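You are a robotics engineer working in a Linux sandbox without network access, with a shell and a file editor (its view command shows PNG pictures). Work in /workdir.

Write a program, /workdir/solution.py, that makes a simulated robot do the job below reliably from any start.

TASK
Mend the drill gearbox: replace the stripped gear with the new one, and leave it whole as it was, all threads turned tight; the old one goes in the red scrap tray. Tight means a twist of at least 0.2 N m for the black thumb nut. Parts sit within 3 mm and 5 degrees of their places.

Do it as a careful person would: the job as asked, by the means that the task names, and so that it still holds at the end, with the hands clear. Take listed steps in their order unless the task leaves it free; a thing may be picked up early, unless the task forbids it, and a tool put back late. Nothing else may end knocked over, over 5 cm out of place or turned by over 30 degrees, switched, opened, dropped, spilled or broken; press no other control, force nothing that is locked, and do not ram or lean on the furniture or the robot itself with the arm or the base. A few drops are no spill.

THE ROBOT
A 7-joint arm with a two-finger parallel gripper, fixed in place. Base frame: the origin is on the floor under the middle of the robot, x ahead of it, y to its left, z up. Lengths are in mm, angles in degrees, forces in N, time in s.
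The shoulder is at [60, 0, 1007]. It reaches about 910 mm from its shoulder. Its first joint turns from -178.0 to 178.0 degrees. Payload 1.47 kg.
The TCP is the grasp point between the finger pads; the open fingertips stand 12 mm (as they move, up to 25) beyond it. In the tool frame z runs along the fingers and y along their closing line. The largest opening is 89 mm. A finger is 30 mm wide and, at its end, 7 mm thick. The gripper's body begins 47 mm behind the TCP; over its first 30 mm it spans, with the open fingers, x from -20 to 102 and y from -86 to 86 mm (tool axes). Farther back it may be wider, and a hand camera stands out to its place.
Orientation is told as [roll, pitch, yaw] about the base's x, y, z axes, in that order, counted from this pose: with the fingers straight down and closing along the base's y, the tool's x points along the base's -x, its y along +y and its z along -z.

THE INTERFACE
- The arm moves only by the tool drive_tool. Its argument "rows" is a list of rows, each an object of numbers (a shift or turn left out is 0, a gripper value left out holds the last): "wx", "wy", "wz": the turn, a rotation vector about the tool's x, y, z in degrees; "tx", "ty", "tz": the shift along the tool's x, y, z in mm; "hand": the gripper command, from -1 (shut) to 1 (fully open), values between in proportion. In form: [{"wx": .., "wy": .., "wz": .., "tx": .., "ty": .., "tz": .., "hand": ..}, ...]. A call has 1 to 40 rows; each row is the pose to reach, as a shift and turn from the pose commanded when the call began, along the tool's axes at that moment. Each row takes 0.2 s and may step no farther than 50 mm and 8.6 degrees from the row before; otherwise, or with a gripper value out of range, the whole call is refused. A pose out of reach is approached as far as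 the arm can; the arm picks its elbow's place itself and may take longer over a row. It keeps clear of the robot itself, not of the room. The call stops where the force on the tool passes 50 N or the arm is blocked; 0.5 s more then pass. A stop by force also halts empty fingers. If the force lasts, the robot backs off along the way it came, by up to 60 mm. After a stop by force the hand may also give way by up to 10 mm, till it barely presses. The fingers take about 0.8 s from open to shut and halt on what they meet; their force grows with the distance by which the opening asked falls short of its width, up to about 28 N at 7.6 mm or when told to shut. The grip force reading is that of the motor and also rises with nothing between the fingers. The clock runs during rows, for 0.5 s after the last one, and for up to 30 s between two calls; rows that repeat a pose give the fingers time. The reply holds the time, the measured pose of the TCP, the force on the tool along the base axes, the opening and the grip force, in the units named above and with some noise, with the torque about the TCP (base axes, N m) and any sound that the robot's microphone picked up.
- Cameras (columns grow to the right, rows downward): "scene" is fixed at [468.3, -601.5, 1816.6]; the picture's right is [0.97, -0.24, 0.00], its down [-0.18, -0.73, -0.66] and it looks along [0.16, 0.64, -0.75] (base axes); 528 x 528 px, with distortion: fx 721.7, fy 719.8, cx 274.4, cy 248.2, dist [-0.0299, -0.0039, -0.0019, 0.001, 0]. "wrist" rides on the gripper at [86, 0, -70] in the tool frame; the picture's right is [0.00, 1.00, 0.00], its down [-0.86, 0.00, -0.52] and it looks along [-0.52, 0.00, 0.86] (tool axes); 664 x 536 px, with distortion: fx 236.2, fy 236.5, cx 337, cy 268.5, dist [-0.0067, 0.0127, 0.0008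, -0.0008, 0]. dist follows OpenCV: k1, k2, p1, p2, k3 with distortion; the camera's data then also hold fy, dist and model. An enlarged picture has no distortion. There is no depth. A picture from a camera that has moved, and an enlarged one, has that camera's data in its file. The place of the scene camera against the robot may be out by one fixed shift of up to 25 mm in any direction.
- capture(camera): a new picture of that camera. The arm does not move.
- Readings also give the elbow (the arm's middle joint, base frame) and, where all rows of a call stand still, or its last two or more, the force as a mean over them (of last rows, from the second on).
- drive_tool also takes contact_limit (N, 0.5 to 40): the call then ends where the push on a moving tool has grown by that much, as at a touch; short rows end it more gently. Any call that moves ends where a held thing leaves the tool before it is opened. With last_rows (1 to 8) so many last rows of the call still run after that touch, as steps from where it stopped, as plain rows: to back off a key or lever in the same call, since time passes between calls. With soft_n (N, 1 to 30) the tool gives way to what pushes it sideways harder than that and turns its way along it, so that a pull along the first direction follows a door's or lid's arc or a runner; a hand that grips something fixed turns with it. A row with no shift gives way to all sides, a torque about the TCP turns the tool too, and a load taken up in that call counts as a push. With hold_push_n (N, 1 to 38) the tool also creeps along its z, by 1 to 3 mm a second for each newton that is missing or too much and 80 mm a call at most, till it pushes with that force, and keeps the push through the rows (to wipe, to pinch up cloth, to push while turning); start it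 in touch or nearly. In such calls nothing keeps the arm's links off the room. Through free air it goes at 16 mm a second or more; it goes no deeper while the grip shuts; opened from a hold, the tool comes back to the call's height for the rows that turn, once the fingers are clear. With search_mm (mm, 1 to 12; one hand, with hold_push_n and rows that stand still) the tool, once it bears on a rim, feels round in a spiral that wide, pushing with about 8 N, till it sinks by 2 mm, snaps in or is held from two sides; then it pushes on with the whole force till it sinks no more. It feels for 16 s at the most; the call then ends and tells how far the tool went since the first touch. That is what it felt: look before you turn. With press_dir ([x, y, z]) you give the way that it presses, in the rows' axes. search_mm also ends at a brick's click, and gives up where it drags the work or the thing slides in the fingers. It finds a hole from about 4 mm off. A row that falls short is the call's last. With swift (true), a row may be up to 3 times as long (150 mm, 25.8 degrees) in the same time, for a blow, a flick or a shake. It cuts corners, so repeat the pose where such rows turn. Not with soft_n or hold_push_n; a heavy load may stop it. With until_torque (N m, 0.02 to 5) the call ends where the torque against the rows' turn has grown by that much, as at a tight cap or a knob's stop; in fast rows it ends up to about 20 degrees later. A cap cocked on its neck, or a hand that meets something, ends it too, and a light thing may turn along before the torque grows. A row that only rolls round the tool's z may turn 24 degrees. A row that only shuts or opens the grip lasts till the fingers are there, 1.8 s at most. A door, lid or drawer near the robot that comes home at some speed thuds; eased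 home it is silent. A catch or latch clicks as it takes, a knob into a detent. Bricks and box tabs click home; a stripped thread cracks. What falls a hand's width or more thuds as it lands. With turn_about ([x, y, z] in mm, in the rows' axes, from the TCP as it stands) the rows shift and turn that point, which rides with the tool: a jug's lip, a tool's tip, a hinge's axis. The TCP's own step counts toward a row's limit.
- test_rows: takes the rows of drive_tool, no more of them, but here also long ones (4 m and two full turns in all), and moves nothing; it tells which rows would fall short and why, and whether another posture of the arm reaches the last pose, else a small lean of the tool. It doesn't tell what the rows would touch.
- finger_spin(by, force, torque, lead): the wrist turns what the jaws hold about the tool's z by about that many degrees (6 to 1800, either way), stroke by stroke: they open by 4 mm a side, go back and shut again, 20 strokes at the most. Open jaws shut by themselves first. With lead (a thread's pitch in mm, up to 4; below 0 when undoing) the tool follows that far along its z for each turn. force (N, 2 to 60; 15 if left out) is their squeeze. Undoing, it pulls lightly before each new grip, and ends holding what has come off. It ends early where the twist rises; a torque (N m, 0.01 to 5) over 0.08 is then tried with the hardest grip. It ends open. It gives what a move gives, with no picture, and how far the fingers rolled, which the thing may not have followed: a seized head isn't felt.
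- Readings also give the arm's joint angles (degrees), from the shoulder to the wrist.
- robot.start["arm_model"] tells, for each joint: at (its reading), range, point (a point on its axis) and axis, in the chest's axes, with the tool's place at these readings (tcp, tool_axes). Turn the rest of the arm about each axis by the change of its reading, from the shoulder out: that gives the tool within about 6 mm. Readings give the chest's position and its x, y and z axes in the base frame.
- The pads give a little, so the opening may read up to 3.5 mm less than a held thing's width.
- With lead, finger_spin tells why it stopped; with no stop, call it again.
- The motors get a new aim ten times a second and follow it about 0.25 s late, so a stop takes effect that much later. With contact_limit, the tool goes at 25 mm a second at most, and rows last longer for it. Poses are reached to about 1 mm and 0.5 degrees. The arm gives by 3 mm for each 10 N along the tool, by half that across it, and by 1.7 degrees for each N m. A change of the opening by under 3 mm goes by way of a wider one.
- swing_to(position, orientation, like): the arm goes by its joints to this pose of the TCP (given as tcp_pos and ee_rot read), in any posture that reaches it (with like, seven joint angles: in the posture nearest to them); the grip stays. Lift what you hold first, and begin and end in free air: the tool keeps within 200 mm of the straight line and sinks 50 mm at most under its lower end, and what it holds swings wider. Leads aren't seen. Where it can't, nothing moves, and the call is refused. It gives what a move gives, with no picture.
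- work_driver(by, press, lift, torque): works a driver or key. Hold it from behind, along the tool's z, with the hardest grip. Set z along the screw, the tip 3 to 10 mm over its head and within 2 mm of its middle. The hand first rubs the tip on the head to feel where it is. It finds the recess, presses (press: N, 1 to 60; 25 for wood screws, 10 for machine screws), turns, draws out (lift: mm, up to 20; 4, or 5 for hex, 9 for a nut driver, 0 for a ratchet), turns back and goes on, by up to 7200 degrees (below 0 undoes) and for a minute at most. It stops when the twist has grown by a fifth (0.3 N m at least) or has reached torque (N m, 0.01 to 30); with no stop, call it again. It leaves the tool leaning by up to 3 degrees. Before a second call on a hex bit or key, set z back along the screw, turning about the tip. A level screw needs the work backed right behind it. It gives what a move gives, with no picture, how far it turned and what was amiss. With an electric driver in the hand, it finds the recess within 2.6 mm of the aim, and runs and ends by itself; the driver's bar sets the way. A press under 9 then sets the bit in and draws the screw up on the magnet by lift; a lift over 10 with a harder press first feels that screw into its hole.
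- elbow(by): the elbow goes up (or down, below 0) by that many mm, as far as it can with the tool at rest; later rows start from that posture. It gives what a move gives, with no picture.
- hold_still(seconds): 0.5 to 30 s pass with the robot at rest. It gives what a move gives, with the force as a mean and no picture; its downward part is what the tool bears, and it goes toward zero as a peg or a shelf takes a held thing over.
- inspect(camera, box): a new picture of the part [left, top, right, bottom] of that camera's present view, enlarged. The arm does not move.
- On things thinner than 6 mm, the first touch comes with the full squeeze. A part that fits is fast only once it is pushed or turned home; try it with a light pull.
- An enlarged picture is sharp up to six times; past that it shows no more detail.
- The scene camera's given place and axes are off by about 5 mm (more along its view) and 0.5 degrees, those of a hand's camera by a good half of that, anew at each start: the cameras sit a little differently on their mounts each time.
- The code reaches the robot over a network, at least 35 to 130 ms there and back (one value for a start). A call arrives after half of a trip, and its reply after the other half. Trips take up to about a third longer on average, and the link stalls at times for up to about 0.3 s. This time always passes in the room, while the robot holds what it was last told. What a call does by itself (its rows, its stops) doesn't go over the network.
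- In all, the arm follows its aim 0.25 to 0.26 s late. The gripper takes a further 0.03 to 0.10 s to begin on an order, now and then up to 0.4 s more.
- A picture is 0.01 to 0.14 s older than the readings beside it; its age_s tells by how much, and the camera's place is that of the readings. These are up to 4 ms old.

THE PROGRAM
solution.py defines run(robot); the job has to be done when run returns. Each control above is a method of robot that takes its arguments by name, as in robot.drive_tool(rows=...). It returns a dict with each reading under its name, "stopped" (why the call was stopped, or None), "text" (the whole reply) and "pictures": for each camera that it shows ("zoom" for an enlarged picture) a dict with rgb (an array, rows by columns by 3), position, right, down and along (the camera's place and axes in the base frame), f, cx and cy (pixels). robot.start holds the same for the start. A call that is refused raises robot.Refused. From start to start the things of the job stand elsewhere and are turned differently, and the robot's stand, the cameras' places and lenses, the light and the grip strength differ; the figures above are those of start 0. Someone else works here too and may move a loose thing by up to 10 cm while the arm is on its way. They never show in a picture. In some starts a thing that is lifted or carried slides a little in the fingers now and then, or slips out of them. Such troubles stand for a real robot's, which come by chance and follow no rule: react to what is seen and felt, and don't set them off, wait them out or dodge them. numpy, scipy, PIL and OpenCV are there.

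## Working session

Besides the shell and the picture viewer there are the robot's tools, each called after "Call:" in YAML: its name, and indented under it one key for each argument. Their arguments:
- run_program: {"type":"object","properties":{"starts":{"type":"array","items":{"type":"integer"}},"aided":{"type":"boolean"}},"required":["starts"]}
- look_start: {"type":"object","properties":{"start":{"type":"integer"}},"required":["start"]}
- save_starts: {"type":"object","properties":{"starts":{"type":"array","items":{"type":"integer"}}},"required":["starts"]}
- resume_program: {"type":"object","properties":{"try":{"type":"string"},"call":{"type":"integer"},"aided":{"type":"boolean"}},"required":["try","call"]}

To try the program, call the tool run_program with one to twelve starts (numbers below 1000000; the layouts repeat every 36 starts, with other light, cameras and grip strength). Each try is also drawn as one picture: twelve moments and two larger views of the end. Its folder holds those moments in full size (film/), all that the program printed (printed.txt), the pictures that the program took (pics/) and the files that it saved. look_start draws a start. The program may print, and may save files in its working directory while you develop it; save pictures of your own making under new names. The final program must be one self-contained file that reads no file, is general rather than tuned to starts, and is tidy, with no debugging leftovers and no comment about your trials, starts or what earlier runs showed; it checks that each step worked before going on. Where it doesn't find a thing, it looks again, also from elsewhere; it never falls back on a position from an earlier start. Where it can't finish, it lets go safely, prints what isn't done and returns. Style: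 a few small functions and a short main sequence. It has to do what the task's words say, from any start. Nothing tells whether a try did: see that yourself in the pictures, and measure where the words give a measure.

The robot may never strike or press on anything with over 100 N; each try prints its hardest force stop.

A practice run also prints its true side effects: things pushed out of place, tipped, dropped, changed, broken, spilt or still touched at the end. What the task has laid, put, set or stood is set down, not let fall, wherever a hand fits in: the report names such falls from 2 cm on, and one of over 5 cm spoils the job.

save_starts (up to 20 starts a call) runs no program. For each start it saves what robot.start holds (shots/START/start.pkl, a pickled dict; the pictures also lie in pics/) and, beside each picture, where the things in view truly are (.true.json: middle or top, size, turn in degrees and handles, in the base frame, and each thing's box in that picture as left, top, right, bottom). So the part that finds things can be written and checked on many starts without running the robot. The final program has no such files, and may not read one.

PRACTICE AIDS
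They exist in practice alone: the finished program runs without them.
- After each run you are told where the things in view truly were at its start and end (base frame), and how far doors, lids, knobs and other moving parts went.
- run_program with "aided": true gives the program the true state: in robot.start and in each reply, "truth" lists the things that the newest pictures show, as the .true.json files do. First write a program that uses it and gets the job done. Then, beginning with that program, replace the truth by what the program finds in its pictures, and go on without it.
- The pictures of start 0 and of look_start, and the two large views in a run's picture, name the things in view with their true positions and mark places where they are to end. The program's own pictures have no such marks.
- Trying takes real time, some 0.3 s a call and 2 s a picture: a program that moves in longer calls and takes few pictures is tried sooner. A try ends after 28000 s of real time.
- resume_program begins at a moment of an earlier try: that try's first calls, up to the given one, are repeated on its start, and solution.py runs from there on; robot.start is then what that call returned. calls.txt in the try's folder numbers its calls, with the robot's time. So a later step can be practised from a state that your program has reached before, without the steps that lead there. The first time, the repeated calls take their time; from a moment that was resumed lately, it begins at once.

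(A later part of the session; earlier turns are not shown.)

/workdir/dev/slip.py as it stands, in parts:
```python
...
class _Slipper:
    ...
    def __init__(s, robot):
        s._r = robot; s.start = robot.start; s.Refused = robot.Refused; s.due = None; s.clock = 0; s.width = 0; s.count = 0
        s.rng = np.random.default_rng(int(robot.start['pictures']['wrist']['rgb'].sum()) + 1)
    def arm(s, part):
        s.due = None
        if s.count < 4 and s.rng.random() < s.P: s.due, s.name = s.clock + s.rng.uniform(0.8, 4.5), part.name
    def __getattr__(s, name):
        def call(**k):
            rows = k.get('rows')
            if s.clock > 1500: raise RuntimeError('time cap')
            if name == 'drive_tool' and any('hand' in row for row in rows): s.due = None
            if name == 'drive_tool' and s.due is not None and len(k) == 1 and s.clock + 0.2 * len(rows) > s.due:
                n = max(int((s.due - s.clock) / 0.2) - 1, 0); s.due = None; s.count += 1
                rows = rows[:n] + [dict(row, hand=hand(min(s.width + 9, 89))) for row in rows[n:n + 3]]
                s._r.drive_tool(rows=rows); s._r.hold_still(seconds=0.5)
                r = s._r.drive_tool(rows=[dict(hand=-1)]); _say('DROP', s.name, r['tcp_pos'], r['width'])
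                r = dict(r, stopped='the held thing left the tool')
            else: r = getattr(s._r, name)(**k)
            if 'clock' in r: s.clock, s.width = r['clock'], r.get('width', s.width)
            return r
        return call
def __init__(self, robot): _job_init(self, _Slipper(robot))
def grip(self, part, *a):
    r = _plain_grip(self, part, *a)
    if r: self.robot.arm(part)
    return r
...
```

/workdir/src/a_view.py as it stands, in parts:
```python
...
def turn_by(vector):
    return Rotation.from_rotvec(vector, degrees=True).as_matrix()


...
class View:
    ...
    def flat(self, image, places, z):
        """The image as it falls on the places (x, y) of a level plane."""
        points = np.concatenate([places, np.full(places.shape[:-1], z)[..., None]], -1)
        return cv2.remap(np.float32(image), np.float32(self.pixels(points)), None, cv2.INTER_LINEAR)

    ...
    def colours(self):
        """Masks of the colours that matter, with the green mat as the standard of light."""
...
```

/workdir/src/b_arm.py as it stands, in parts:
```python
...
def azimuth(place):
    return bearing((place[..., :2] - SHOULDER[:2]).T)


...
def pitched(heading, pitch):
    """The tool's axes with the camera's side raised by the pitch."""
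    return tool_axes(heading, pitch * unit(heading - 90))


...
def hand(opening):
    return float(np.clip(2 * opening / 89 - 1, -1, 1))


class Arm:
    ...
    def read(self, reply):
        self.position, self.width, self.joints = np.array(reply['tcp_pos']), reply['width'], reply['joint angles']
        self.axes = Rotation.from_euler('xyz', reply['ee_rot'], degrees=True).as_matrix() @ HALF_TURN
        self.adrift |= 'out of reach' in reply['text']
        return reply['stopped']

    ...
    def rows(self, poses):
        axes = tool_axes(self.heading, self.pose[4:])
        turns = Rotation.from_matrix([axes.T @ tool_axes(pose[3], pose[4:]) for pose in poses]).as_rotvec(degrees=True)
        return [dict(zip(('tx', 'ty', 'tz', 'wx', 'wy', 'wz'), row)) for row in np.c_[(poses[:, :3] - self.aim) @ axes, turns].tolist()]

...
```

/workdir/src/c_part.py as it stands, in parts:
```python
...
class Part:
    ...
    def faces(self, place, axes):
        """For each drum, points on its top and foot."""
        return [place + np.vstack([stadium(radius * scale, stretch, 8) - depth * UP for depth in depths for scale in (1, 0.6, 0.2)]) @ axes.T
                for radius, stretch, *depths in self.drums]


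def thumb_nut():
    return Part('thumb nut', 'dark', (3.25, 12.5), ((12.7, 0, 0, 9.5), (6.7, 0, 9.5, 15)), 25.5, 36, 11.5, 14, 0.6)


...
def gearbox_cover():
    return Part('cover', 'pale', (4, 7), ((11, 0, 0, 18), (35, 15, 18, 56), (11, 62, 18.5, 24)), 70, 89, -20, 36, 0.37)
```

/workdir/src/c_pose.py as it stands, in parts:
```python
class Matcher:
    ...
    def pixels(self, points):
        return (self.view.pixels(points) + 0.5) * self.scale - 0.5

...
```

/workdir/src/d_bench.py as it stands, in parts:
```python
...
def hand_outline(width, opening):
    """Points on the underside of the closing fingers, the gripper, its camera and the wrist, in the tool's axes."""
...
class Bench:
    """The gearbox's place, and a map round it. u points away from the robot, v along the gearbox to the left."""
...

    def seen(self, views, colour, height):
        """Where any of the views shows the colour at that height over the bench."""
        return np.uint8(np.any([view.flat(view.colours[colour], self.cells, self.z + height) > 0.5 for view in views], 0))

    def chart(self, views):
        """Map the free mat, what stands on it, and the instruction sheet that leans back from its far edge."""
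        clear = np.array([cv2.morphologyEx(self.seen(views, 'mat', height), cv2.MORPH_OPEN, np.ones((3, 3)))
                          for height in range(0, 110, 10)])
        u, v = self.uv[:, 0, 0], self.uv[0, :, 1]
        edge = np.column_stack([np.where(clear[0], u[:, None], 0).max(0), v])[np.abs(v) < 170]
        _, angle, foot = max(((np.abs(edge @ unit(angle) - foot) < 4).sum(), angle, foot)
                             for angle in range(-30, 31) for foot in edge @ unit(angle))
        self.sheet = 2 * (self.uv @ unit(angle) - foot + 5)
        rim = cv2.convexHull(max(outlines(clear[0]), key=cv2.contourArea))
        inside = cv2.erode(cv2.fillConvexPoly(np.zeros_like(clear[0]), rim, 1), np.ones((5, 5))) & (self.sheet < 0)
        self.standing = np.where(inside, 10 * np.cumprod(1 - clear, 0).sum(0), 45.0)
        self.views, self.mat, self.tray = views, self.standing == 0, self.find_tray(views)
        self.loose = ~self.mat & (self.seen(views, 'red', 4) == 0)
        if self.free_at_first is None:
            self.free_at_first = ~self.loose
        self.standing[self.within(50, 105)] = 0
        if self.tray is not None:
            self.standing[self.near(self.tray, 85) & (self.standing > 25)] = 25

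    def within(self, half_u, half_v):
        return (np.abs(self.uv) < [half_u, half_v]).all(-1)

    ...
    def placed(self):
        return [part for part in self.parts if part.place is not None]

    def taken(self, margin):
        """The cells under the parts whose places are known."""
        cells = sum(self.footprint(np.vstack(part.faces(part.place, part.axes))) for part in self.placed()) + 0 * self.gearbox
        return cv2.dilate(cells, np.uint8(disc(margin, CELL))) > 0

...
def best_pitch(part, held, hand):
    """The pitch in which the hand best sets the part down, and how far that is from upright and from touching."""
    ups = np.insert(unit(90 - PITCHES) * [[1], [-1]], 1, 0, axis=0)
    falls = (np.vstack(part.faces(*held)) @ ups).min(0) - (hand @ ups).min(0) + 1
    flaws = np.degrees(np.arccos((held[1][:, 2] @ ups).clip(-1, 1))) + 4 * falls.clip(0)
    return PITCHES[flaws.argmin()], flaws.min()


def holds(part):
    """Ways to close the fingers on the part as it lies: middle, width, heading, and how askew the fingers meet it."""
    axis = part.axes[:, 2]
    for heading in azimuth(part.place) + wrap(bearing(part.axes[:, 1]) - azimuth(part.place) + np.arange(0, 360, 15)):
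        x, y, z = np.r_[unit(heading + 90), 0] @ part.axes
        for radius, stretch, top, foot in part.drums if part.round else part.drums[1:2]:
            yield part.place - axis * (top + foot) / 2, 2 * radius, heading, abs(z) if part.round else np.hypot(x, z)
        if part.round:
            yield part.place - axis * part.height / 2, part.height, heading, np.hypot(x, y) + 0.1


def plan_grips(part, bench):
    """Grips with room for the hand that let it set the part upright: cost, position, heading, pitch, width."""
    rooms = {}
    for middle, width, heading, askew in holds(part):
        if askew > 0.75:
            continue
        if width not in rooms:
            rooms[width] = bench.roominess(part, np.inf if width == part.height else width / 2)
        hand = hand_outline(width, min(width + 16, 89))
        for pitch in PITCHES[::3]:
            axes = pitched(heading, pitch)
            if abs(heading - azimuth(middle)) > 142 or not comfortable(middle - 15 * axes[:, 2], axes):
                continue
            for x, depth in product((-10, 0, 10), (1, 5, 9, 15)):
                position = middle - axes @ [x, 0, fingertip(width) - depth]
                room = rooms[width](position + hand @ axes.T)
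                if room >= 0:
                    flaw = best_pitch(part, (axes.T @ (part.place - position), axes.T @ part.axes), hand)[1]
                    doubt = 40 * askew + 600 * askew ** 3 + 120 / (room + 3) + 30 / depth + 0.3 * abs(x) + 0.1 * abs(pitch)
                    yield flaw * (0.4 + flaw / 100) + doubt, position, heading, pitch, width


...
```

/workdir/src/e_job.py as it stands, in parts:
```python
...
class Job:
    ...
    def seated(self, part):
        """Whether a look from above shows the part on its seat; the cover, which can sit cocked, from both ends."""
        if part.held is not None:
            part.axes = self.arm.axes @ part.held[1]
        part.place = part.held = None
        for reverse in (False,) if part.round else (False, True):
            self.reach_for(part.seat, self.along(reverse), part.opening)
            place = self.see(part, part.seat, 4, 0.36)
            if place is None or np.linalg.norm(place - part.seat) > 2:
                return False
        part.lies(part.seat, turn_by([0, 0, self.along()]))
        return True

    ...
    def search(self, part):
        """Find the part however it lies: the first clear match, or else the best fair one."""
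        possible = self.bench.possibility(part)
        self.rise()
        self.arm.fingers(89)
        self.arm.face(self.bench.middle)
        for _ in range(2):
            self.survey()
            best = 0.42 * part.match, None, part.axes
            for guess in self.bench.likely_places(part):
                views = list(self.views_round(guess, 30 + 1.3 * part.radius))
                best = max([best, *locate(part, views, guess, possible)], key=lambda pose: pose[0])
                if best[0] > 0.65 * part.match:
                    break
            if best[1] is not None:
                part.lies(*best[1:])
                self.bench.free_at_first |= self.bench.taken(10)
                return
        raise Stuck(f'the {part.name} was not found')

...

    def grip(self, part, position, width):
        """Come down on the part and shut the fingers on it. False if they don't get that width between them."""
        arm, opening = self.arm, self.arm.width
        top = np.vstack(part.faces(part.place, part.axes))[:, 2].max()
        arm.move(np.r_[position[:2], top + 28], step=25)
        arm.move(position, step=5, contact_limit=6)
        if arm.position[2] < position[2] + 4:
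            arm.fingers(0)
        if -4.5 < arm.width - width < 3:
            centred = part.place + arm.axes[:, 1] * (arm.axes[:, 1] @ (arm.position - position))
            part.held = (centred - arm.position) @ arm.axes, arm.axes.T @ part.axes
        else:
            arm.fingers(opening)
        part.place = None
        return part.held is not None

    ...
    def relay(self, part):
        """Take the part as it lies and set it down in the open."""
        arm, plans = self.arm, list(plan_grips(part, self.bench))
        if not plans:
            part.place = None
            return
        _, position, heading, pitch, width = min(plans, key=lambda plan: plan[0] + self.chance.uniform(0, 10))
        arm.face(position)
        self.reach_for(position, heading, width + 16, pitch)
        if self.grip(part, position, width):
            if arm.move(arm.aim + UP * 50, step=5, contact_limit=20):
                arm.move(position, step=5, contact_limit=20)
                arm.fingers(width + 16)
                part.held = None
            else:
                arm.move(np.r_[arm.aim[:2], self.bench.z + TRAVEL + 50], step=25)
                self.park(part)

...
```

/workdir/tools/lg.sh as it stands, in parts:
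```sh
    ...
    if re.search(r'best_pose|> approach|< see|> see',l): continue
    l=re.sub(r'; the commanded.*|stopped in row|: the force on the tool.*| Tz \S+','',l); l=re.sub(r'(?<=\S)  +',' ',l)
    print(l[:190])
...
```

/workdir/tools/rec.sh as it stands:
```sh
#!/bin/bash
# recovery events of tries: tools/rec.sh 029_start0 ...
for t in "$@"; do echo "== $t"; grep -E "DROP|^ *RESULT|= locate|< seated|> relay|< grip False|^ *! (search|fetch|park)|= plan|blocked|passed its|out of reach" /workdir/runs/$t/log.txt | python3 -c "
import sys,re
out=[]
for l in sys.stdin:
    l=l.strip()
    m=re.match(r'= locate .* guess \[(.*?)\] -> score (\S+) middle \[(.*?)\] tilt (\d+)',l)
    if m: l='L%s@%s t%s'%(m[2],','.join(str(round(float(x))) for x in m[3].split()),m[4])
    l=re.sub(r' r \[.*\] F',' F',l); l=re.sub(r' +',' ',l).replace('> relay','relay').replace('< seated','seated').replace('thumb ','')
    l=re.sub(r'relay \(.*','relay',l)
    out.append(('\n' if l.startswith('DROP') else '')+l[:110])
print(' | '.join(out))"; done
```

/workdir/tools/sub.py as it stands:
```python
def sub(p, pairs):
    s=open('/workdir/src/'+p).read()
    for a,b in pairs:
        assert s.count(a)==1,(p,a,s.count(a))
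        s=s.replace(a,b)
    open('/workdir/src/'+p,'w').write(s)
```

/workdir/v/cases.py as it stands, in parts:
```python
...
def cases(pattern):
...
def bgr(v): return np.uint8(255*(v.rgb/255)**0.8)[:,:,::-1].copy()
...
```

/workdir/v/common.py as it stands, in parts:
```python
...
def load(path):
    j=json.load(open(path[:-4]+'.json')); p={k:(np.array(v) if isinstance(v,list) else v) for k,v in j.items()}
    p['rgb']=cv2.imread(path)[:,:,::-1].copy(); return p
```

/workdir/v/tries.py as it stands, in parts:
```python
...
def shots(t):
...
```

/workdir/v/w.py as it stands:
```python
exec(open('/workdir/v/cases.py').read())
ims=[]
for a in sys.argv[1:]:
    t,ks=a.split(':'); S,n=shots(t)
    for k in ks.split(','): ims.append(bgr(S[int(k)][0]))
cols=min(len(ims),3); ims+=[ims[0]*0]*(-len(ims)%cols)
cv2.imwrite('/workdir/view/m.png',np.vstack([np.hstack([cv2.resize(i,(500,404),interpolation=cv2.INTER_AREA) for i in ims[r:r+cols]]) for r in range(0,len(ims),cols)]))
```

```bash
cd /workdir; for t in 36 37 39 40 41 44 45 46 47 51; do cp -r runs/033_start$t data/; done; tools/rec.sh 033_start{36,37,39,40,41,42,43,44,45,46,47,51} | sed -e 's/| ! park Dropped()//g; s/| seated False//g; s/! fetch Dropped()//g' | cut -c1-520
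```

```text
== 033_start36

DROP cover [650.9, 164.9, 949.0] 0.1   | L0.33@694,186,859 t12 | relay | < grip False | L0.33@694,185,859 t11 | relay | < grip False | L0.34@694,184,859 t6 | relay | < grip False | L0.34@694,183,859 t5 | relay | < grip False | L0.34@694,183,860 t5 | relay | < grip False | L0.35@694,183,859 t2 | relay | < grip False | L0.32@694,182,859 t5 | relay | < grip False | L0.34@693,183,859 t2 | relay | < grip False | L0.34@694,183,859 t4 | relay | < grip False | L0.35@694,183,860 t2 | relay | < grip False | ! fetch Stuck('th
== 033_start37

DROP cover [657.1, 175.6, 950.5] 0.0  | seated True | < grip False | seated True | < grip False  | L0.09@615,214,781 t38 | L-0.04@709,144,835 t14 | L0.09@615,214,782 t39 | L-0.02@713,139,832 t18 | ! search Stuck('the cover was not found') | ! fetch Stuck('the cover was not found')
== 033_start39

DROP nut [664.0, 150.0, 951.3] 0.0   | L0.63@721,-26,748 t176 | relay | L0.61@668,-41,747 t175 | relay | L0.60@515,242,747 t180 | relay | L0.60@511,288,747 t179 | relay | L0.53@589,317,747 t178 | relay | 
DROP nut [589.5, 319.9, 911.3] 0.3 |   | L0.48@597,320,747 t169 | relay | L0.56@572,285,748 t177 | relay | L0.61@499,333,748 t179 | relay | L0.57@554,408,747 t178 | relay | L0.57@502,342,747 t178 | relay | L0.57@591,354,747 t178 | relay | L0.57@511,309,747 t178 | relay | 
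DROP nut [511.4, 310.0, 886.9] 0.0 |   | L0.58@506,314,747 t179 | relay | L0.55@587,333,747 t173 | relay | L0.54@611,432,747 t179 | relay | L0.53@556,423,748 t177 | relay | L0.56@501,347,747 t177 | relay | 
DROP nut [501.6, 347.7, 888.7] 0.0 |   | L0.57@500,350,747 t177 | relay | ! fetch RuntimeError('time cap')
== 033_start40

DROP double gear [615.3, 61.9, 948.9] 0.1  | seated True | 
DROP double gear [510.0, 79.8, 949.4] 0.0   | L0.26@589,71,837 t84 | L-0.19@642,56,818 t137 | L-0.17@619,106,834 t13 | L-0.20@454,216,773 t65 | relay | L0.52@503,80,758 t46 | relay | 
DROP double gear [502.0, 74.8, 887.3] 0.2 |   | L0.50@503,80,758 t46 | relay | L0.25@647,224,759 t4 | L-0.10@625,101,832 t18 | L-0.20@637,58,871 t47 | L-0.07@629,108,821 t148 | L-0.20@454,216,772 t65 | L0.77@640,-121,752 t2 | 
DROP new gear [628.5, -22.0, 951.0] 0.0  | L0.73@666,-21,764 t23 | relay | L0.77@639,-99,753 t2 | seated True | seated True | seated True | seated True | seated True | seated True
== 033_start41

DROP cover [597.7, 194.2, 950.4] 0.0   | L0.33@629,181,861 t10 | relay | < grip False | L0.33@628,182,861 t11 | relay | < grip False | L0.33@627,183,862 t9 | relay | < grip False | L0.32@627,183,862 t9 | relay | < grip False | L0.31@628,181,861 t11 | relay | < grip False | L0.31@628,181,862 t9 | relay | < grip False | L0.31@628,180,861 t9 | relay | < grip False | L0.19@625,177,854 t18 | relay | < grip False | L0.29@625,180,862 t10 | relay | L0.37@500,270,768 t1 | 
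DROP double gear [630.0, 150.5, 950.8] 0.0  | seated True | 
DROP stripped gear [574.7, 120.3, 951.0] 0.2  | L0.24@609,175,842 t127 | L0.11@614,201,825 t147 | L0.15@617,161,827 t28 | L-0.25@743,-125,806 t110 | L0.24@609,174,842 t127 | L0.12@615,201,826 t151 | L0.14@611,159,845 t118 | L-0.30@703,-131,777 t97 | ! search Stuck('the stripped gear was not found') | ! fetch Stuck('the stripped gear was not found')
== 033_start42

DROP bush [374.5, 569.9, 950.7] 0.0   | L0.11@248,531,754 t109 | L0.17@238,484,771 t80 | L0.06@401,507,831 t94 | L0.10@420,592,834 t81 | L0.15@406,469,828 t87 | L-0.20@449,117,749 t113 | L0.04@247,520,768 t107 | L0.17@239,483,772 t80 | L0.12@401,508,836 t87 | L0.15@423,591,826 t85 | L0.15@406,469,828 t89 | L-0.35@438,121,758 t109 | ! search Stuck('the bush was not found') | ! fetch Stuck('the bush was not found')
== 033_start43

DROP bush [518.0, -288.7, 950.3] 0.2   | L0.12@552,-165,771 t72 | L0.12@552,-164,771 t109 | L0.14@583,-341,837 t91 | L-1.00@633,-308,842 t0 | L0.06@556,-392,832 t108 | L-0.09@370,-527,746 t77 | L-0.08@318,-536,756 t67 | L0.11@552,-165,770 t72 | L0.09@552,-163,770 t69 | L0.13@583,-341,837 t90 | L-1.00@633,-308,842 t0 | L0.05@558,-377,832 t65 | L-0.11@372,-522,758 t79 | ! search Stuck('the bush was not found') | ! fetch Stuck('the bush was not found')
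== 033_start44

DROP cover [511.2, 93.0, 950.4] 0.0   | L-0.05@572,92,832 t13 | L-0.03@372,105,775 t37 | L-0.06@560,89,833 t20 | L-0.02@372,104,774 t38 | ! search Stuck('the cover was not found') | ! fetch Stuck('the cover was not found')
== 033_start45

DROP cover [507.4, 303.9, 950.8] 0.0   | L0.27@555,268,859 t3 | relay | L0.37@445,365,767 t2 | L0.76@627,153,754 t3 | 
DROP new gear [589.5, 239.3, 949.8] 0.1  | L0.57@708,214,754 t170 | relay | L0.58@618,65,756 t133 | relay | 
DROP new gear [617.9, 63.8, 890.4] 0.0 |   | L0.76@647,-15,754 t2 | seated True | seated True | 
DROP bush [572.6, 328.4, 948.5] 0.0  | L0.93@595,429,746 t179 | seated True | relay | < grip False | L0.36@462,465,767 t1 | relay | < grip False | L0.36@461,464,770 t12 | relay | < grip False | L0.36@460,465,769 t7 | relay | < grip False | L0.36@461,464,770 t11 | relay | < grip False | L0.36@460,466,768 t5 | relay | < grip False | L0.36@461,467,767 t4 | relay | < grip False | L0.36@463,467,769 t9 | relay | < grip False | L0.37@464,466,768 t1 | relay | relay | ! fetch Stuck('the cover could not be picked up')
== 033_start46

DROP double gear [565.4, -338.1, 950.2] 0.0  | seated True | 
DROP stripped gear [461.8, -505.2, 950.7] 0.2  | L0.61@462,-406,756 t131 | relay | 
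DROP stripped gear [459.1, -413.2, 903.3] 0.0 |   | L0.39@469,-358,753 t160 | L0.18@560,-334,839 t132 | L0.16@564,-300,823 t166 | L0.20@561,-341,837 t128 | relay | < grip False | L0.39@469,-358,752 t159 | L0.16@561,-335,839 t130 | L0.16@565,-300,823 t166 | L0.19@561,-342,837 t129 | relay | L0.72@514,-156,753 t1 | relay | 
DROP stripped gear [502.7, -142.0, 1000.2] 0.0  |   | L0.72@510,-154,754 t2 | relay | L0.76@644,-193,753 t3 | seated True | seated True | seated True | seated True | seated True | L0.60@498,-235,747 t177 | relay | L0.60@410,-247,746 t178 | relay | L0.58@470,-303,747 t179 | relay | L0.60@407,-266,746 t179 | relay | L0.60@489,-240,747 t178 | relay | ! search RuntimeError('time cap') | ! fetch RuntimeError('time cap')
== 033_start47

DROP nut [584.2, 154.8, 950.0] 0.0   | L0.69@667,122,746 t179 | relay | L0.66@687,13,746 t178 | relay | 
DROP nut [686.6, 15.2, 885.5] 0.0 |   | L0.49@703,11,748 t24 | relay | 
DROP nut [684.5, -43.7, 925.2] 0.1   | L0.58@748,-48,749 t29 | relay | L0.60@748,-48,749 t29 | relay | L0.59@748,-49,749 t30 | relay | L0.61@749,-49,749 t30 | relay | L0.59@748,-49,749 t29 | relay | L0.60@748,-49,749 t29 | relay | L0.59@748,-48,749 t30 | relay | L0.60@748,-48,749 t29 | relay | L0.59@748,-49,749 t28 | relay | L0.60@749,-48,749 t30 | relay | ! fetch Stuck('the nut could not be picked up')
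== 033_start51

DROP nut [696.8, 227.8, 950.6] 0.0   | L0.63@715,191,881 t2 | relay | 
DROP cover [660.5, 137.0, 949.7] 0.0  | seated True | < grip False | seated True | < grip False | seated True | < grip False | seated True | < grip False | seated True | < grip False | seated True
```

```bash
cd /workdir && for t in 36 45; do echo == $t; grep -B12 "< grip False" data/033_start$t/log.txt | grep -E "> grip|drive [0-9]+ \{'contact|drive 1 " | sed -e 's/^ *//; s/ Tz [^ ]*//; s/stopped in row//; s/: the force.*//' | sed -n 2,14p | cut -c1-150; done; grep -h -A14 "> seated (., cover" data/033_start{37,51}/log.txt | grep "= rings" | head -4 | sed 's/^ *//'; for t in 39 47; do echo == $t; grep -E "> lower|drive 1 t .* w 2[5-6]" data/033_start$t/log.txt | sed -e 's/^ *//; s/ F .*Tz [^ ]*//' | sed -n 2,16p | cut -c1-120; done
```

```text
== 36
> grip (., cover, [699.94 195.43 851.61], 70) 
#142 drive 13 {'contact_limit': 6} t 295.1 p [700.3, 196.5, 851.1] r [0.0, 0.1, 67.8] F [0.3, 0.9, 0.4] w 85.6 q [-9, 126] 
#143 drive 1  t 296.7 p [702.3, 195.3, 853.6] r [-0.6, -0.1, 67.8] F [5.5, 0.5, 1.5] w 77.3 q [-9, 126] 
#144 drive 1  t 298.2 p [702.3, 195.2, 853.6] r [-0.7, -0.1, 68.0] F [0.2, 0.6, 0.2] w 88.2 q [-9, 126] 
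#173 drive 1  t 360.1 p [699.2, 195.7, 949.2] r [0.1, -0.1, 68.7] F [-0.1, -0.6, -0.1] w 85.2 q [-10, 125] 
> grip (., cover, [699.18 194.19 857.72], 70) 
#175 drive 12 {'contact_limit': 6} t 364.2 p [699.1, 193.8, 857.8] r [0.1, -0.1, 68.7] F [-0.2, -0.5, 0.8] w 85.2 q [-10, 124] 
#176 drive 1  t 365.9 p [700.5, 193.0, 859.7] r [-0.1, -0.2, 68.8] F [2.9, -1.5, 2.6] w 74.8 q [-10, 124] 
#177 drive 1  t 367.0 p [699.0, 194.4, 858.0] r [-0.1, -0.2, 68.3] F [0.8, 0.5, -0.1] w 85.1 q [-10, 124] 
#206 drive 1  t 429.5 p [698.9, 191.6, 950.1] r [0.0, -0.1, -108.5] F [-0.4, -0.2, 0.3] w 86.0 q [4, -54] 
> grip (., cover, [698.1  193.33 851.62], 70) 
#208 drive 13 {'contact_limit': 6} t 433.7 p [697.6, 193.2, 851.2] r [0.0, -0.1, -108.5] F [0.1, 0.0, 0.0] w 86.0 q [4, -53] 
#209 drive 1  t 435.5 p [699.8, 192.2, 855.3] r [0.6, 0.1, -108.7] F [2.7, -1.9, 3.3] w 73.6 q [4, -53] 
== 45
> grip (., cover, [460.02 456.98 763.53], 70) 
#510 drive 13 {'contact_limit': 6} t 886.9 p [461.1, 457.4, 792.8] r [0.0, -14.9, -106.2] F [-0.4, 0.1, 1.6] w 87.6 q [4, -19]  9
#511 drive 1  t 887.6 p [460.1, 457.0, 794.1] r [0.2, -14.9, -106.2] F [-0.4, -1.3, 2.1] w 86.3 q [4, -19] 
#544 drive 1  t 949.1 p [460.6, 457.8, 950.5] r [-0.2, 0.2, -105.4] F [0.4, -1.0, 0.8] w 85.5 q [2, -25] 
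> grip (., cover, [459.27 455.36 771.  ], 70) 
#546 drive 11 {'contact_limit': 6} t 953.3 p [459.9, 455.1, 791.2] r [-0.3, 0.2, -105.4] F [1.0, -0.6, 0.6] w 86.1 q [3, -25]  9
#547 drive 1  t 954.1 p [458.7, 454.7, 791.4] r [-0.1, 0.2, -105.4] F [-0.3, 0.5, 0.7] w 86.1 q [3, -25] 
#580 drive 1  t 1014.4 p [457.5, 455.1, 951.3] r [0.1, 0.1, -105.3] F [-0.1, -0.5, -0.1] w 85.6 q [2, -25] 
> grip (., cover, [458.67 455.7  771.  ], 70) 
#582 drive 11 {'contact_limit': 6} t 1018.8 p [459.3, 455.8, 791.3] r [0.0, 0.1, -105.3] F [0.1, 0.5, 1.8] w 86.1 q [2, -25]  9
#583 drive 1  t 1019.5 p [458.2, 455.6, 791.4] r [0.0, 0.2, -105.4] F [0.9, 0.3, 2.5] w 86.1 q [2, -25] 
#616 drive 1  t 1082.5 p [453.5, 454.2, 949.9] r [-0.1, 0.3, -105.1] F [0.1, -0.9, -0.7] w 85.7 q [3, -25] 
> grip (., cover, [458.51 455.88 771.  ], 70) 
= rings (., [715.18 130.78 885.19], (4, 7), 4) -> ([714.49 132.29 885.19], 0.36)
= rings (., [715.18 130.78 885.19], (4, 7), 4) -> ([715.56 129.47 885.19], 0.63)
= rings (., [715.18 130.78 885.19], (4, 7), 4) -> ([714.33 132.34 885.19], 0.36)
= rings (., [715.18 130.78 885.19], (4, 7), 4) -> ([715.41 129.44 885.19], 0.62)
== 39
> lower (., thumb nut, [647.99 -27.67 769.25], -39.15, 45.00, 12) 
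> lower (., thumb nut, [526.75 271.84 769.43], 65.85, -30.00, 12) 
> lower (., thumb nut, [526.6  307.84 769.88], 50.85, -30.00, 12) 
> lower (., thumb nut, [562.6  307.98 768.78], 20.85, 30.00, 12) 
> lower (., thumb nut, [550.75 271.93 768.97], 35.85, 25.00, 12) 
> lower (., thumb nut, [526.45 343.83 768.59], 35.85, -30.00, 12) 
> lower (., thumb nut, [550.3  379.93 768.67], -99.15, -30.00, 12) 
> lower (., thumb nut, [526.4  355.83 769.58], 35.85, -25.00, 12) 
> lower (., thumb nut, [562.45 343.98 768.65], 20.85, 35.00, 12) 
> lower (., thumb nut, [538.5  331.88 768.79], 35.85, -30.00, 12) 
> lower (., thumb nut, [562.55 319.98 768.73], 20.85, 30.00, 12) 
> lower (., thumb nut, [586.2  404.08 769.44], 50.85, 30.00, 12) 
> lower (., thumb nut, [550.25 391.93 769.26], -99.15, -30.00, 12) 
> lower (., thumb nut, [526.4  355.83 768.79], 20.85, -30.00, 12) 
== 47
> lower (., thumb nut, [678.53 -16.09 767.51], 69.50, 30.00, 12) 
> lower (., thumb nut, [678.47 -52.09 768.32], 54.50, 10.00, 12) 
> lower (., thumb nut, [678.47 -52.09 767.41], 69.50, 0.00, 12) 
```

```bash
cd /workdir && cat > tools/relays.py <<'E'
import sys,re,glob
import numpy as np
from scipy.spatial.transform import Rotation
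for d in sys.argv[1:]:
    L=open(d+'/log.txt').read().split('\n'); last=None; out=[]; cur=None
    for i,l in enumerate(L):
        m=re.search(r'= locate (.*) guess.*score (\S+) middle \[(.*?)\] tilt (\d+)',l)
        if m and float(m[2])>0.24:
            last=(m[1],int(m[4]))
            if cur: out.append(cur+f'->{m[4]}'); cur=None
        if '> relay' in l:
            if cur: out.append(cur+'->ok')
            cur=None; p=s=None
            for k in L[i+1:i+24]:
                if '> search' in k or '> pick' in k: break
                if p is None and '< grip True' in k: p=prev
                m=re.search(r' r \[(.*?)\]',k)
                if m: A=Rotation.from_euler('xyz',eval(m[1]),degrees=True).as_matrix(); prev=round(np.degrees(np.arcsin(-A[2,0])))
                m=re.search(r'> lower .*\], \S+, (\S+),',k)
                if m: s=round(float(m[1]))
                if 'DROP' in k: s='drop'
            if p is not None and s!='drop': cur=f'{last[0][-4:]} {last[1]} {p}/{s}'
    if cur: out.append(cur+'->ok')
    print(d[-11:],' | '.join(out))
E
python3 tools/relays.py data/031_start{2,6} data/033_start{39,40,45,46,47}; python3 v/w.py 033_start45:$(grep -A8 "> survey" data/033_start45/log.txt | grep -o "#[0-9]* capture" | tr -d '#a-z ' | sed -n '23p') 2>&1 | tail -1; ls data/033_start45/film | head -20; ls data/033_start45/pics | sed -n '1,3p;$p'
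```

```text
/031_start2  nut 179 0/60->179 |  nut 179 0/60->177 |  nut 177 0/60->179 |  nut 179 0/60->178 |  nut 178 0/60->178 |  nut 178 0/60->176 |  nut 176 0/60->179 |  nut 179 0/60->178 |  nut 178 0/60->ok
/031_start6  nut 179 0/60->178 |  nut 178 45/-30->89 |  nut 89 -15/60->9 | gear 2 -15/-15->ok
033_start39  nut 176 0/45->175 |  nut 175 30/-30->180 |  nut 180 30/-30->179 |  nut 179 -30/30->178 |  nut 169 -30/25->177 |  nut 177 30/-30->179 |  nut 179 30/-30->178 |  nut 178 30/-25->178 |  nut 178 -30/35->178 |  nut 178 30/-30->178 |  nut 179 -30/30->173 |  nut 173 -30/30->179 |  nut 179 30/-30->177 |  nut 177 30/-30->177
033_start40 gear 84 15/-30->46 | gear 46 15/45->4 | gear 23 -15/5->2
033_start45 over 3 0/0->2 | gear 170 30/-30->133 | over 1 15/15->ok | over 1 30/30->ok
033_start46 gear 159 45/-30->1 | gear 2 0/0->3 |  nut 177 30/-30->178 |  nut 178 0/45->179 |  nut 179 30/-30->179 |  nut 179 -30/30->178 |  nut 178 30/-30->ok
033_start47  nut 179 -30/30->178 |  nut 24 -15/10->29
00_0s.png
01_51s.png
02_88s.png
03_144s.png
04_227s.png
05_357s.png
06_497s.png
07_685s.png
08_847s.png
09_1044s.png
10_1220s.png
11_1470s.png
000_scene.json
000_scene.png
000_wrist.json
874_zoom.png
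```

```bash
cd /workdir && python3 - <<'E'
import pickle,glob,os
for t in ('033_start45','033_start47','031_start9'):
    c=pickle.load(open(f'data/{t}/calls.pkl','rb')); fs=sorted(glob.glob(f'data/{t}/pics/*.png'))
    I=[i for i,x in enumerate(c,1) if x[0] in('capture','inspect')]
    print(len(c),len(I),len(fs),I[:5],I[-3:],[os.path.basename(f) for f in fs[:7]+fs[-3:]])
E
```

```text
825 150 152 [7, 10, 12, 15, 17] [788, 792, 810] ['000_scene.png', '000_wrist.png', '008_wrist.png', '012_wrist.png', '014_zoom.png', '018_wrist.png', '020_zoom.png', '851_zoom.png', '855_zoom.png', '874_zoom.png']
447 107 109 [7, 10, 12, 15, 17] [440, 443, 446] ['000_scene.png', '000_wrist.png', '008_wrist.png', '012_wrist.png', '014_zoom.png', '018_wrist.png', '020_zoom.png', '491_zoom.png', '494_zoom.png', '497_zoom.png']
1117 316 318 [6, 9, 11, 14, 16] [1110, 1113, 1116] ['000_scene.png', '000_wrist.png', '007_wrist.png', '011_wrist.png', '013_zoom.png', '017_wrist.png', '019_zoom.png', '989_zoom.png', '992_zoom.png', '995_zoom.png']
```

```bash
cd /workdir && sed -i "s#/pics/\*.png'))#/pics/*.png'),key=lambda f:(int(os.path.basename(f).split('_')[0]),f))#" v/tries.py && cat > v/ch.py <<'E'
exec(open('/workdir/v/cases.py').read())
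def charted(t,before):
    S,n=shots(t); b=Bench(np.array(n[6:8]),n[8]-90,n[9])
    wide=[k for k in S if 'dist' in S[k][0].picture and np.any(S[k][0].picture['dist']) and k<before][-3:]
    b.chart([S[k][0] for k in wide]); return b,S,wide
if __name__=='__main__':
    ims=[]
    for a in sys.argv[1:]:
        t,k=a.split(':'); b,S,wide=charted(t,int(k)); print(wide,[(x['name'],x['centre'],x['yaw'],x['tilt']) for x in S[wide[1]][1] if 'cover' in x['name'] or 'nut' in x['name']])
        h=np.max([b.standing,b.gearbox,b.sheet],0).clip(0,150)
        ims+=[cv2.resize(bgr(S[wide[1]][0]),(620,500)),cv2.resize(bgr(S[wide[2]][0]),(620,500))[:,100:520],cv2.resize(cv2.applyColorMap(np.uint8(h*1.7),cv2.COLORMAP_JET)[::-1,::-1],(500,500))]
    cv2.imwrite('/workdir/view/m.png',np.vstack([np.hstack(ims[i:i+3]) for i in range(0,len(ims),3)]))
E
python3 v/ch.py 033_start47:430 033_start45:540
```

```text
[407, 410, 428] [('gearbox cover', [565.0, 230.0, 858.0], -90.0, 0), ('black thumb nut', [565.0, 291.0, 875.0], -90.0, 0), ('black thumb nut', [748.0, -49.0, 750.0], -113.0, 30)]
[518, 521, 524] [('gearbox cover', [462.0, 465.0, 768.0], -150.0, 0), ('black thumb nut', [523.0, 430.0, 747.0], 80.0, 0), ('black thumb nut', [439.0, 226.0, 747.0], 85.0, 0)]
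```

View /workdir/view/m.png

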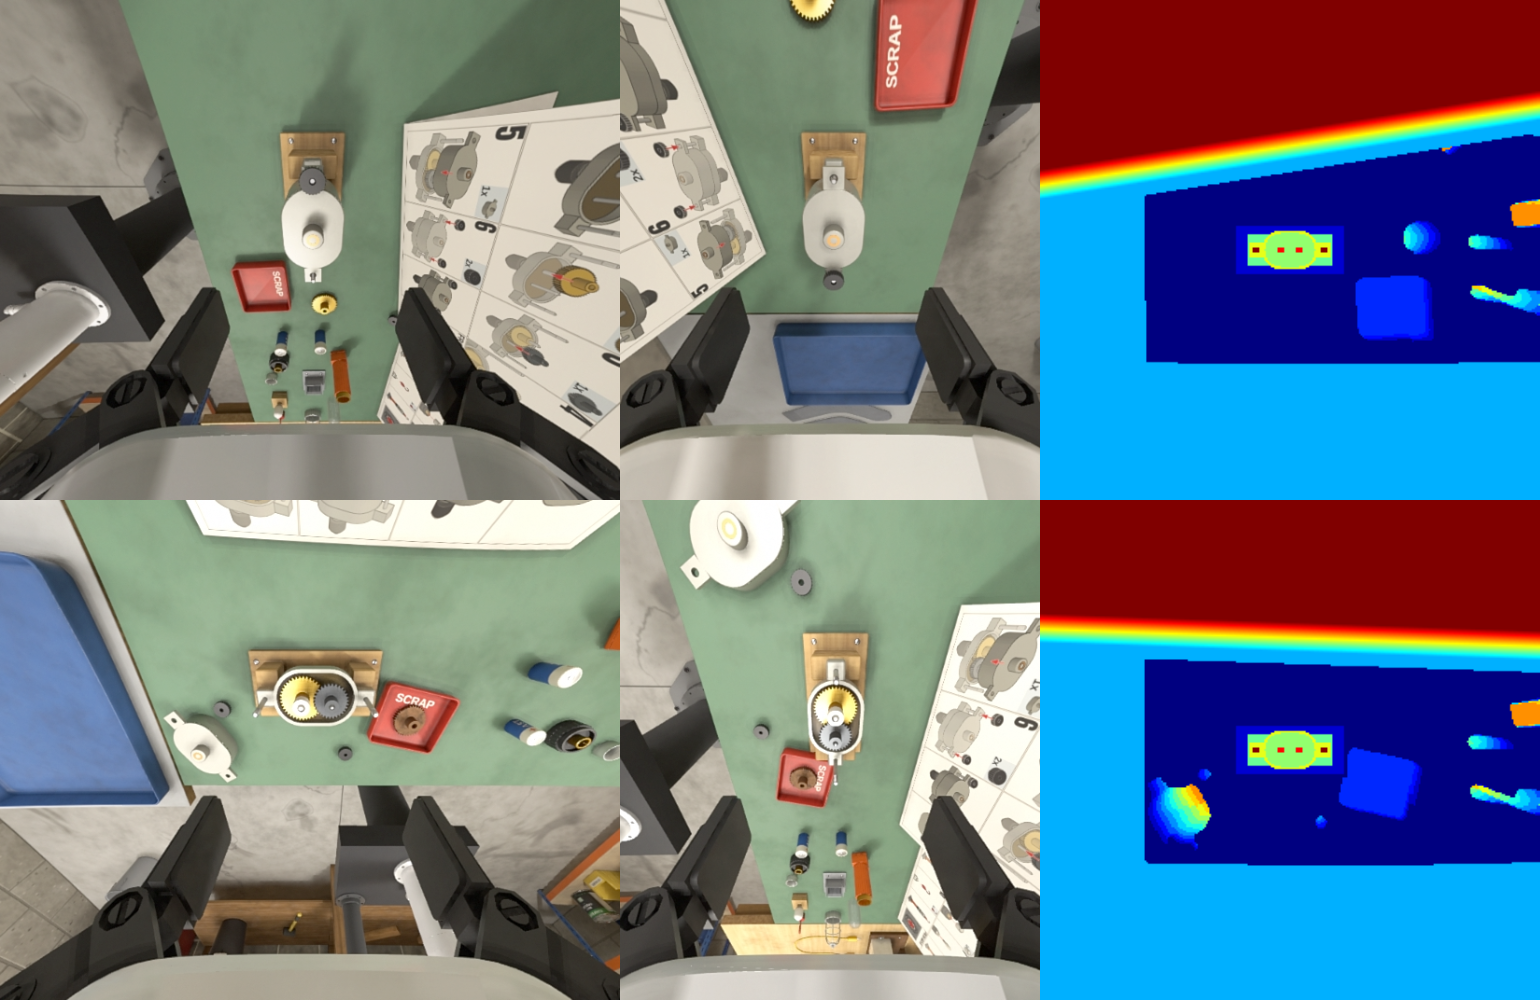

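```bash
cd /workdir && python3 - <<'E'
exec(open('/workdir/tools/sub.py').read())
sub('d_bench.py',[
('''    def seen(self, views, colour, height):
        """Where any of the views shows the colour at that height over the bench."""
        return np.uint8(np.any([view.flat(view.colours[colour], self.cells, self.z + height) > 0.5 for view in views], 0))
''','''    def seen(self, views, colour, height, parts=()):
        """Where any of the views shows the colour, or one of the parts, at that height over the bench."""
        found = 0
        for view in views:
            mask = np.uint8(view.colours[colour])
            for part in parts:
                outline = cv2.convexHull(np.int32(view.pixels(np.vstack(part.faces(part.place, part.axes)))))
                cv2.polylines(cv2.fillConvexPoly(mask, outline, 1), [outline], True, 1, 5)
            found |= view.flat(mask, self.cells, self.z + height) > 0.5
        return np.uint8(found)
'''),
('''        clear = np.array([cv2.morphologyEx(self.seen(views, 'mat', height), cv2.MORPH_OPEN, np.ones((3, 3)))
''','''        parked = [part for part in self.placed() if part.place[2] < self.z + 70]
        clear = np.array([cv2.morphologyEx(self.seen(views, 'mat', height, parked if height else ()), cv2.MORPH_OPEN, np.ones((3, 3)))
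'''),
("        self.standing[self.within(50, 105)] = 0\n","        self.standing[self.within(50, 105) | (self.sheet > -15)] = 0\n"),
("+ 4 * falls.clip(0)","+ falls.clip(0)"),
("abs(z) if part.round else np.hypot(x, z)","abs(z) if part.round else 2 * np.hypot(x, z)"),
("np.hypot(x, y) + 0.1","1.6 * np.hypot(x, y) + 0.1"),
("product((-10, 0, 10),","product((-12, 0, 12),"),
])
sub('e_job.py',[
("4, 0.36)","4, 0.36 if part.round else 0.55)"),
("                self.bench.free_at_first |= self.bench.taken(10)\n","                self.bench.chart(self.bench.views)\n                self.bench.free_at_first |= self.bench.taken(10)\n"),
("    def grip(self, part, position, width):","    def grip(self, part, position, width, excess=3):"),
("- width < 3:","- width < excess:"),
("        if self.grip(part, position, width):\n            if arm.move","        if self.grip(part, position, width, 3 + width / 12):\n            if arm.move"),
])
p='dev/slip.py'; s=open(p).read()
s=s.replace("n = max(int((s.due - s.clock) / 0.2) - 1, 0); s.due = None; s.count += 1\n                rows = rows[:n] + [dict(row, hand=hand(min(s.width + 9, 89))) for row in rows[n:n + 3]]",
"n = int(np.floor((s.due - s.clock - 0.4) / 0.2)); s.due = None; s.count += 1\n                rows = rows[:max(n, 0)] + [dict(rows[min(i, len(rows) - 1)] if i >= 0 else {}, hand=hand(min(s.width + 12, 89))) for i in range(max(n, -3), max(n, -3) + 3)]")
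s=s.replace("s.count < 4","s.count < 3").replace("s.clock > 1500","s.clock > 1400").replace("if r: self.robot.arm(part)","if r and (part.name, id(part), part.seat is not None and np.linalg.norm(a[0] - part.seat) < 25) not in _once: _once.add((part.name, id(part), part.seat is not None and np.linalg.norm(a[0] - part.seat) < 25)); self.robot.arm(part)").replace("def __init__(self, robot): _job","_once = set()\ndef __init__(self, robot): _job")
open(p,'w').write(s)
E
cat > v/pl.py <<'E'
exec(open('/workdir/v/ch.py').read().split("if __name__")[0])
import time
def plan(t,k,part,mid,tilt,az,others=()):
    b,S,wide=charted(t,k); part.axes=turn_by([0,0,az])@turn_by([0,tilt,0]); part.place=np.array(mid)+part.axes[:,2]*part.height/2
    b.parts=[part]; b.chart(b.views); t0=time.time(); P=sorted(plan_grips(part,b),key=lambda p:p[0]); print(t,len(P),round(time.time()-t0,1))
    for p in P[:3]: 
        A=pitched(p[2],p[3]); print('  ',round(p[0]),p[1],round(p[2]-azimuth(p[1])),p[3],p[4],best_pitch(part,(A.T@(part.place-p[1]),A.T@part.axes),hand_outline(p[4],p[4]+16)))
for az in (0,60,120,200): plan('033_start47',412,thumb_nut(),(748,-49,750),30,az)
plan('033_start45',540,gearbox_cover(),(462,465,768),0,-150)
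S,n=shots('033_start39'); W=[k for k in S if np.any(S[k][0].picture.get('dist',0))]
for k in W[6::3][:6]:
    c=[x for x in S[k][1] if 'nut' in x['name'] and x['centre'][2]<760]
    if c: plan('033_start39',k+8,thumb_nut(),np.array(c[0]['centre'])+[0,0,0.2],178,30)
E
python3 v/pl.py
```

```text
033_start47 0 0.3
033_start47 0 0.3
033_start47 0 0.3
033_start47 0 0.3
033_start45 64 0.1
   16 [462.   465.   770.77] -19 0 70 (np.int64(0), np.float64(0.0))
   20 [451.61 459.   770.77] -20 0 70 (np.int64(0), np.float64(0.0))
   21 [454.6  460.73 773.47] -19 -15 70 (np.int64(-15), np.float64(0.0))
033_start39 77 0.4
   240 [715.84 -31.19 768.83] 48 45 25.4 (np.int64(-30), np.float64(108.79182283749275))
   245 [721.3  -25.13 769.92] 77 -30 25.4 (np.int64(45), np.float64(110.97975550408388))
   252 [718.2  -30.95 769.27] 63 -15 25.4 (np.int64(45), np.float64(125.78202062303886))
033_start39 169 0.5
   204 [661.84 -35.71 768.83] -42 45 25.4 (np.int64(-30), np.float64(107.75841790373862))
   207 [660.66 -37.25 768.83] -26 45 25.4 (np.int64(-30), np.float64(107.84215751361434))
   207 [663.38 -34.53 768.83] -57 45 25.4 (np.int64(-30), np.float64(107.06426930195873))
033_start39 200 0.5
   203 [518.79 234.63 768.83] 93 45 25.4 (np.int64(-30), np.float64(106.99385878780323))
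   209 [517.   233.89 768.83] 78 45 25.4 (np.int64(-30), np.float64(107.87276679864277))
   212 [515.51 241.78 769.92] 32 -30 25.4 (np.int64(45), np.float64(110.77438781500753))
033_start39 211 0.5
   212 [511.68 288.65 769.92] 12 -30 25.4 (np.int64(45), np.float64(110.89304419842061))
   212 [513.   280.89 768.83] 73 45 25.4 (np.int64(-30), np.float64(107.87276679864279))
   214 [511.51 288.78 769.92] 27 -30 25.4 (np.int64(45), np.float64(110.77438781500759))
033_start39 74 0.4
   208 [582.92 315.13 768.83] -16 45 25.4 (np.int64(-30), np.float64(108.82768608253754))
   209 [582.67 317.05 768.83] -31 45 25.4 (np.int64(-30), np.float64(108.72522601671574))
   209 [582.92 318.97 768.83] -46 45 25.4 (np.int64(-30), np.float64(108.6996510029814))
033_start39 46 0.5
   209 [589.67 320.05 768.83] -31 45 25.4 (np.int64(-30), np.float64(108.72522601671574))
   211 [589.92 321.97 768.83] -46 45 25.4 (np.int64(-30), np.float64(108.69965100298138))
   219 [591.84 325.29 768.83] -76 45 25.4 (np.int64(-30), np.float64(107.75841790373858))
```

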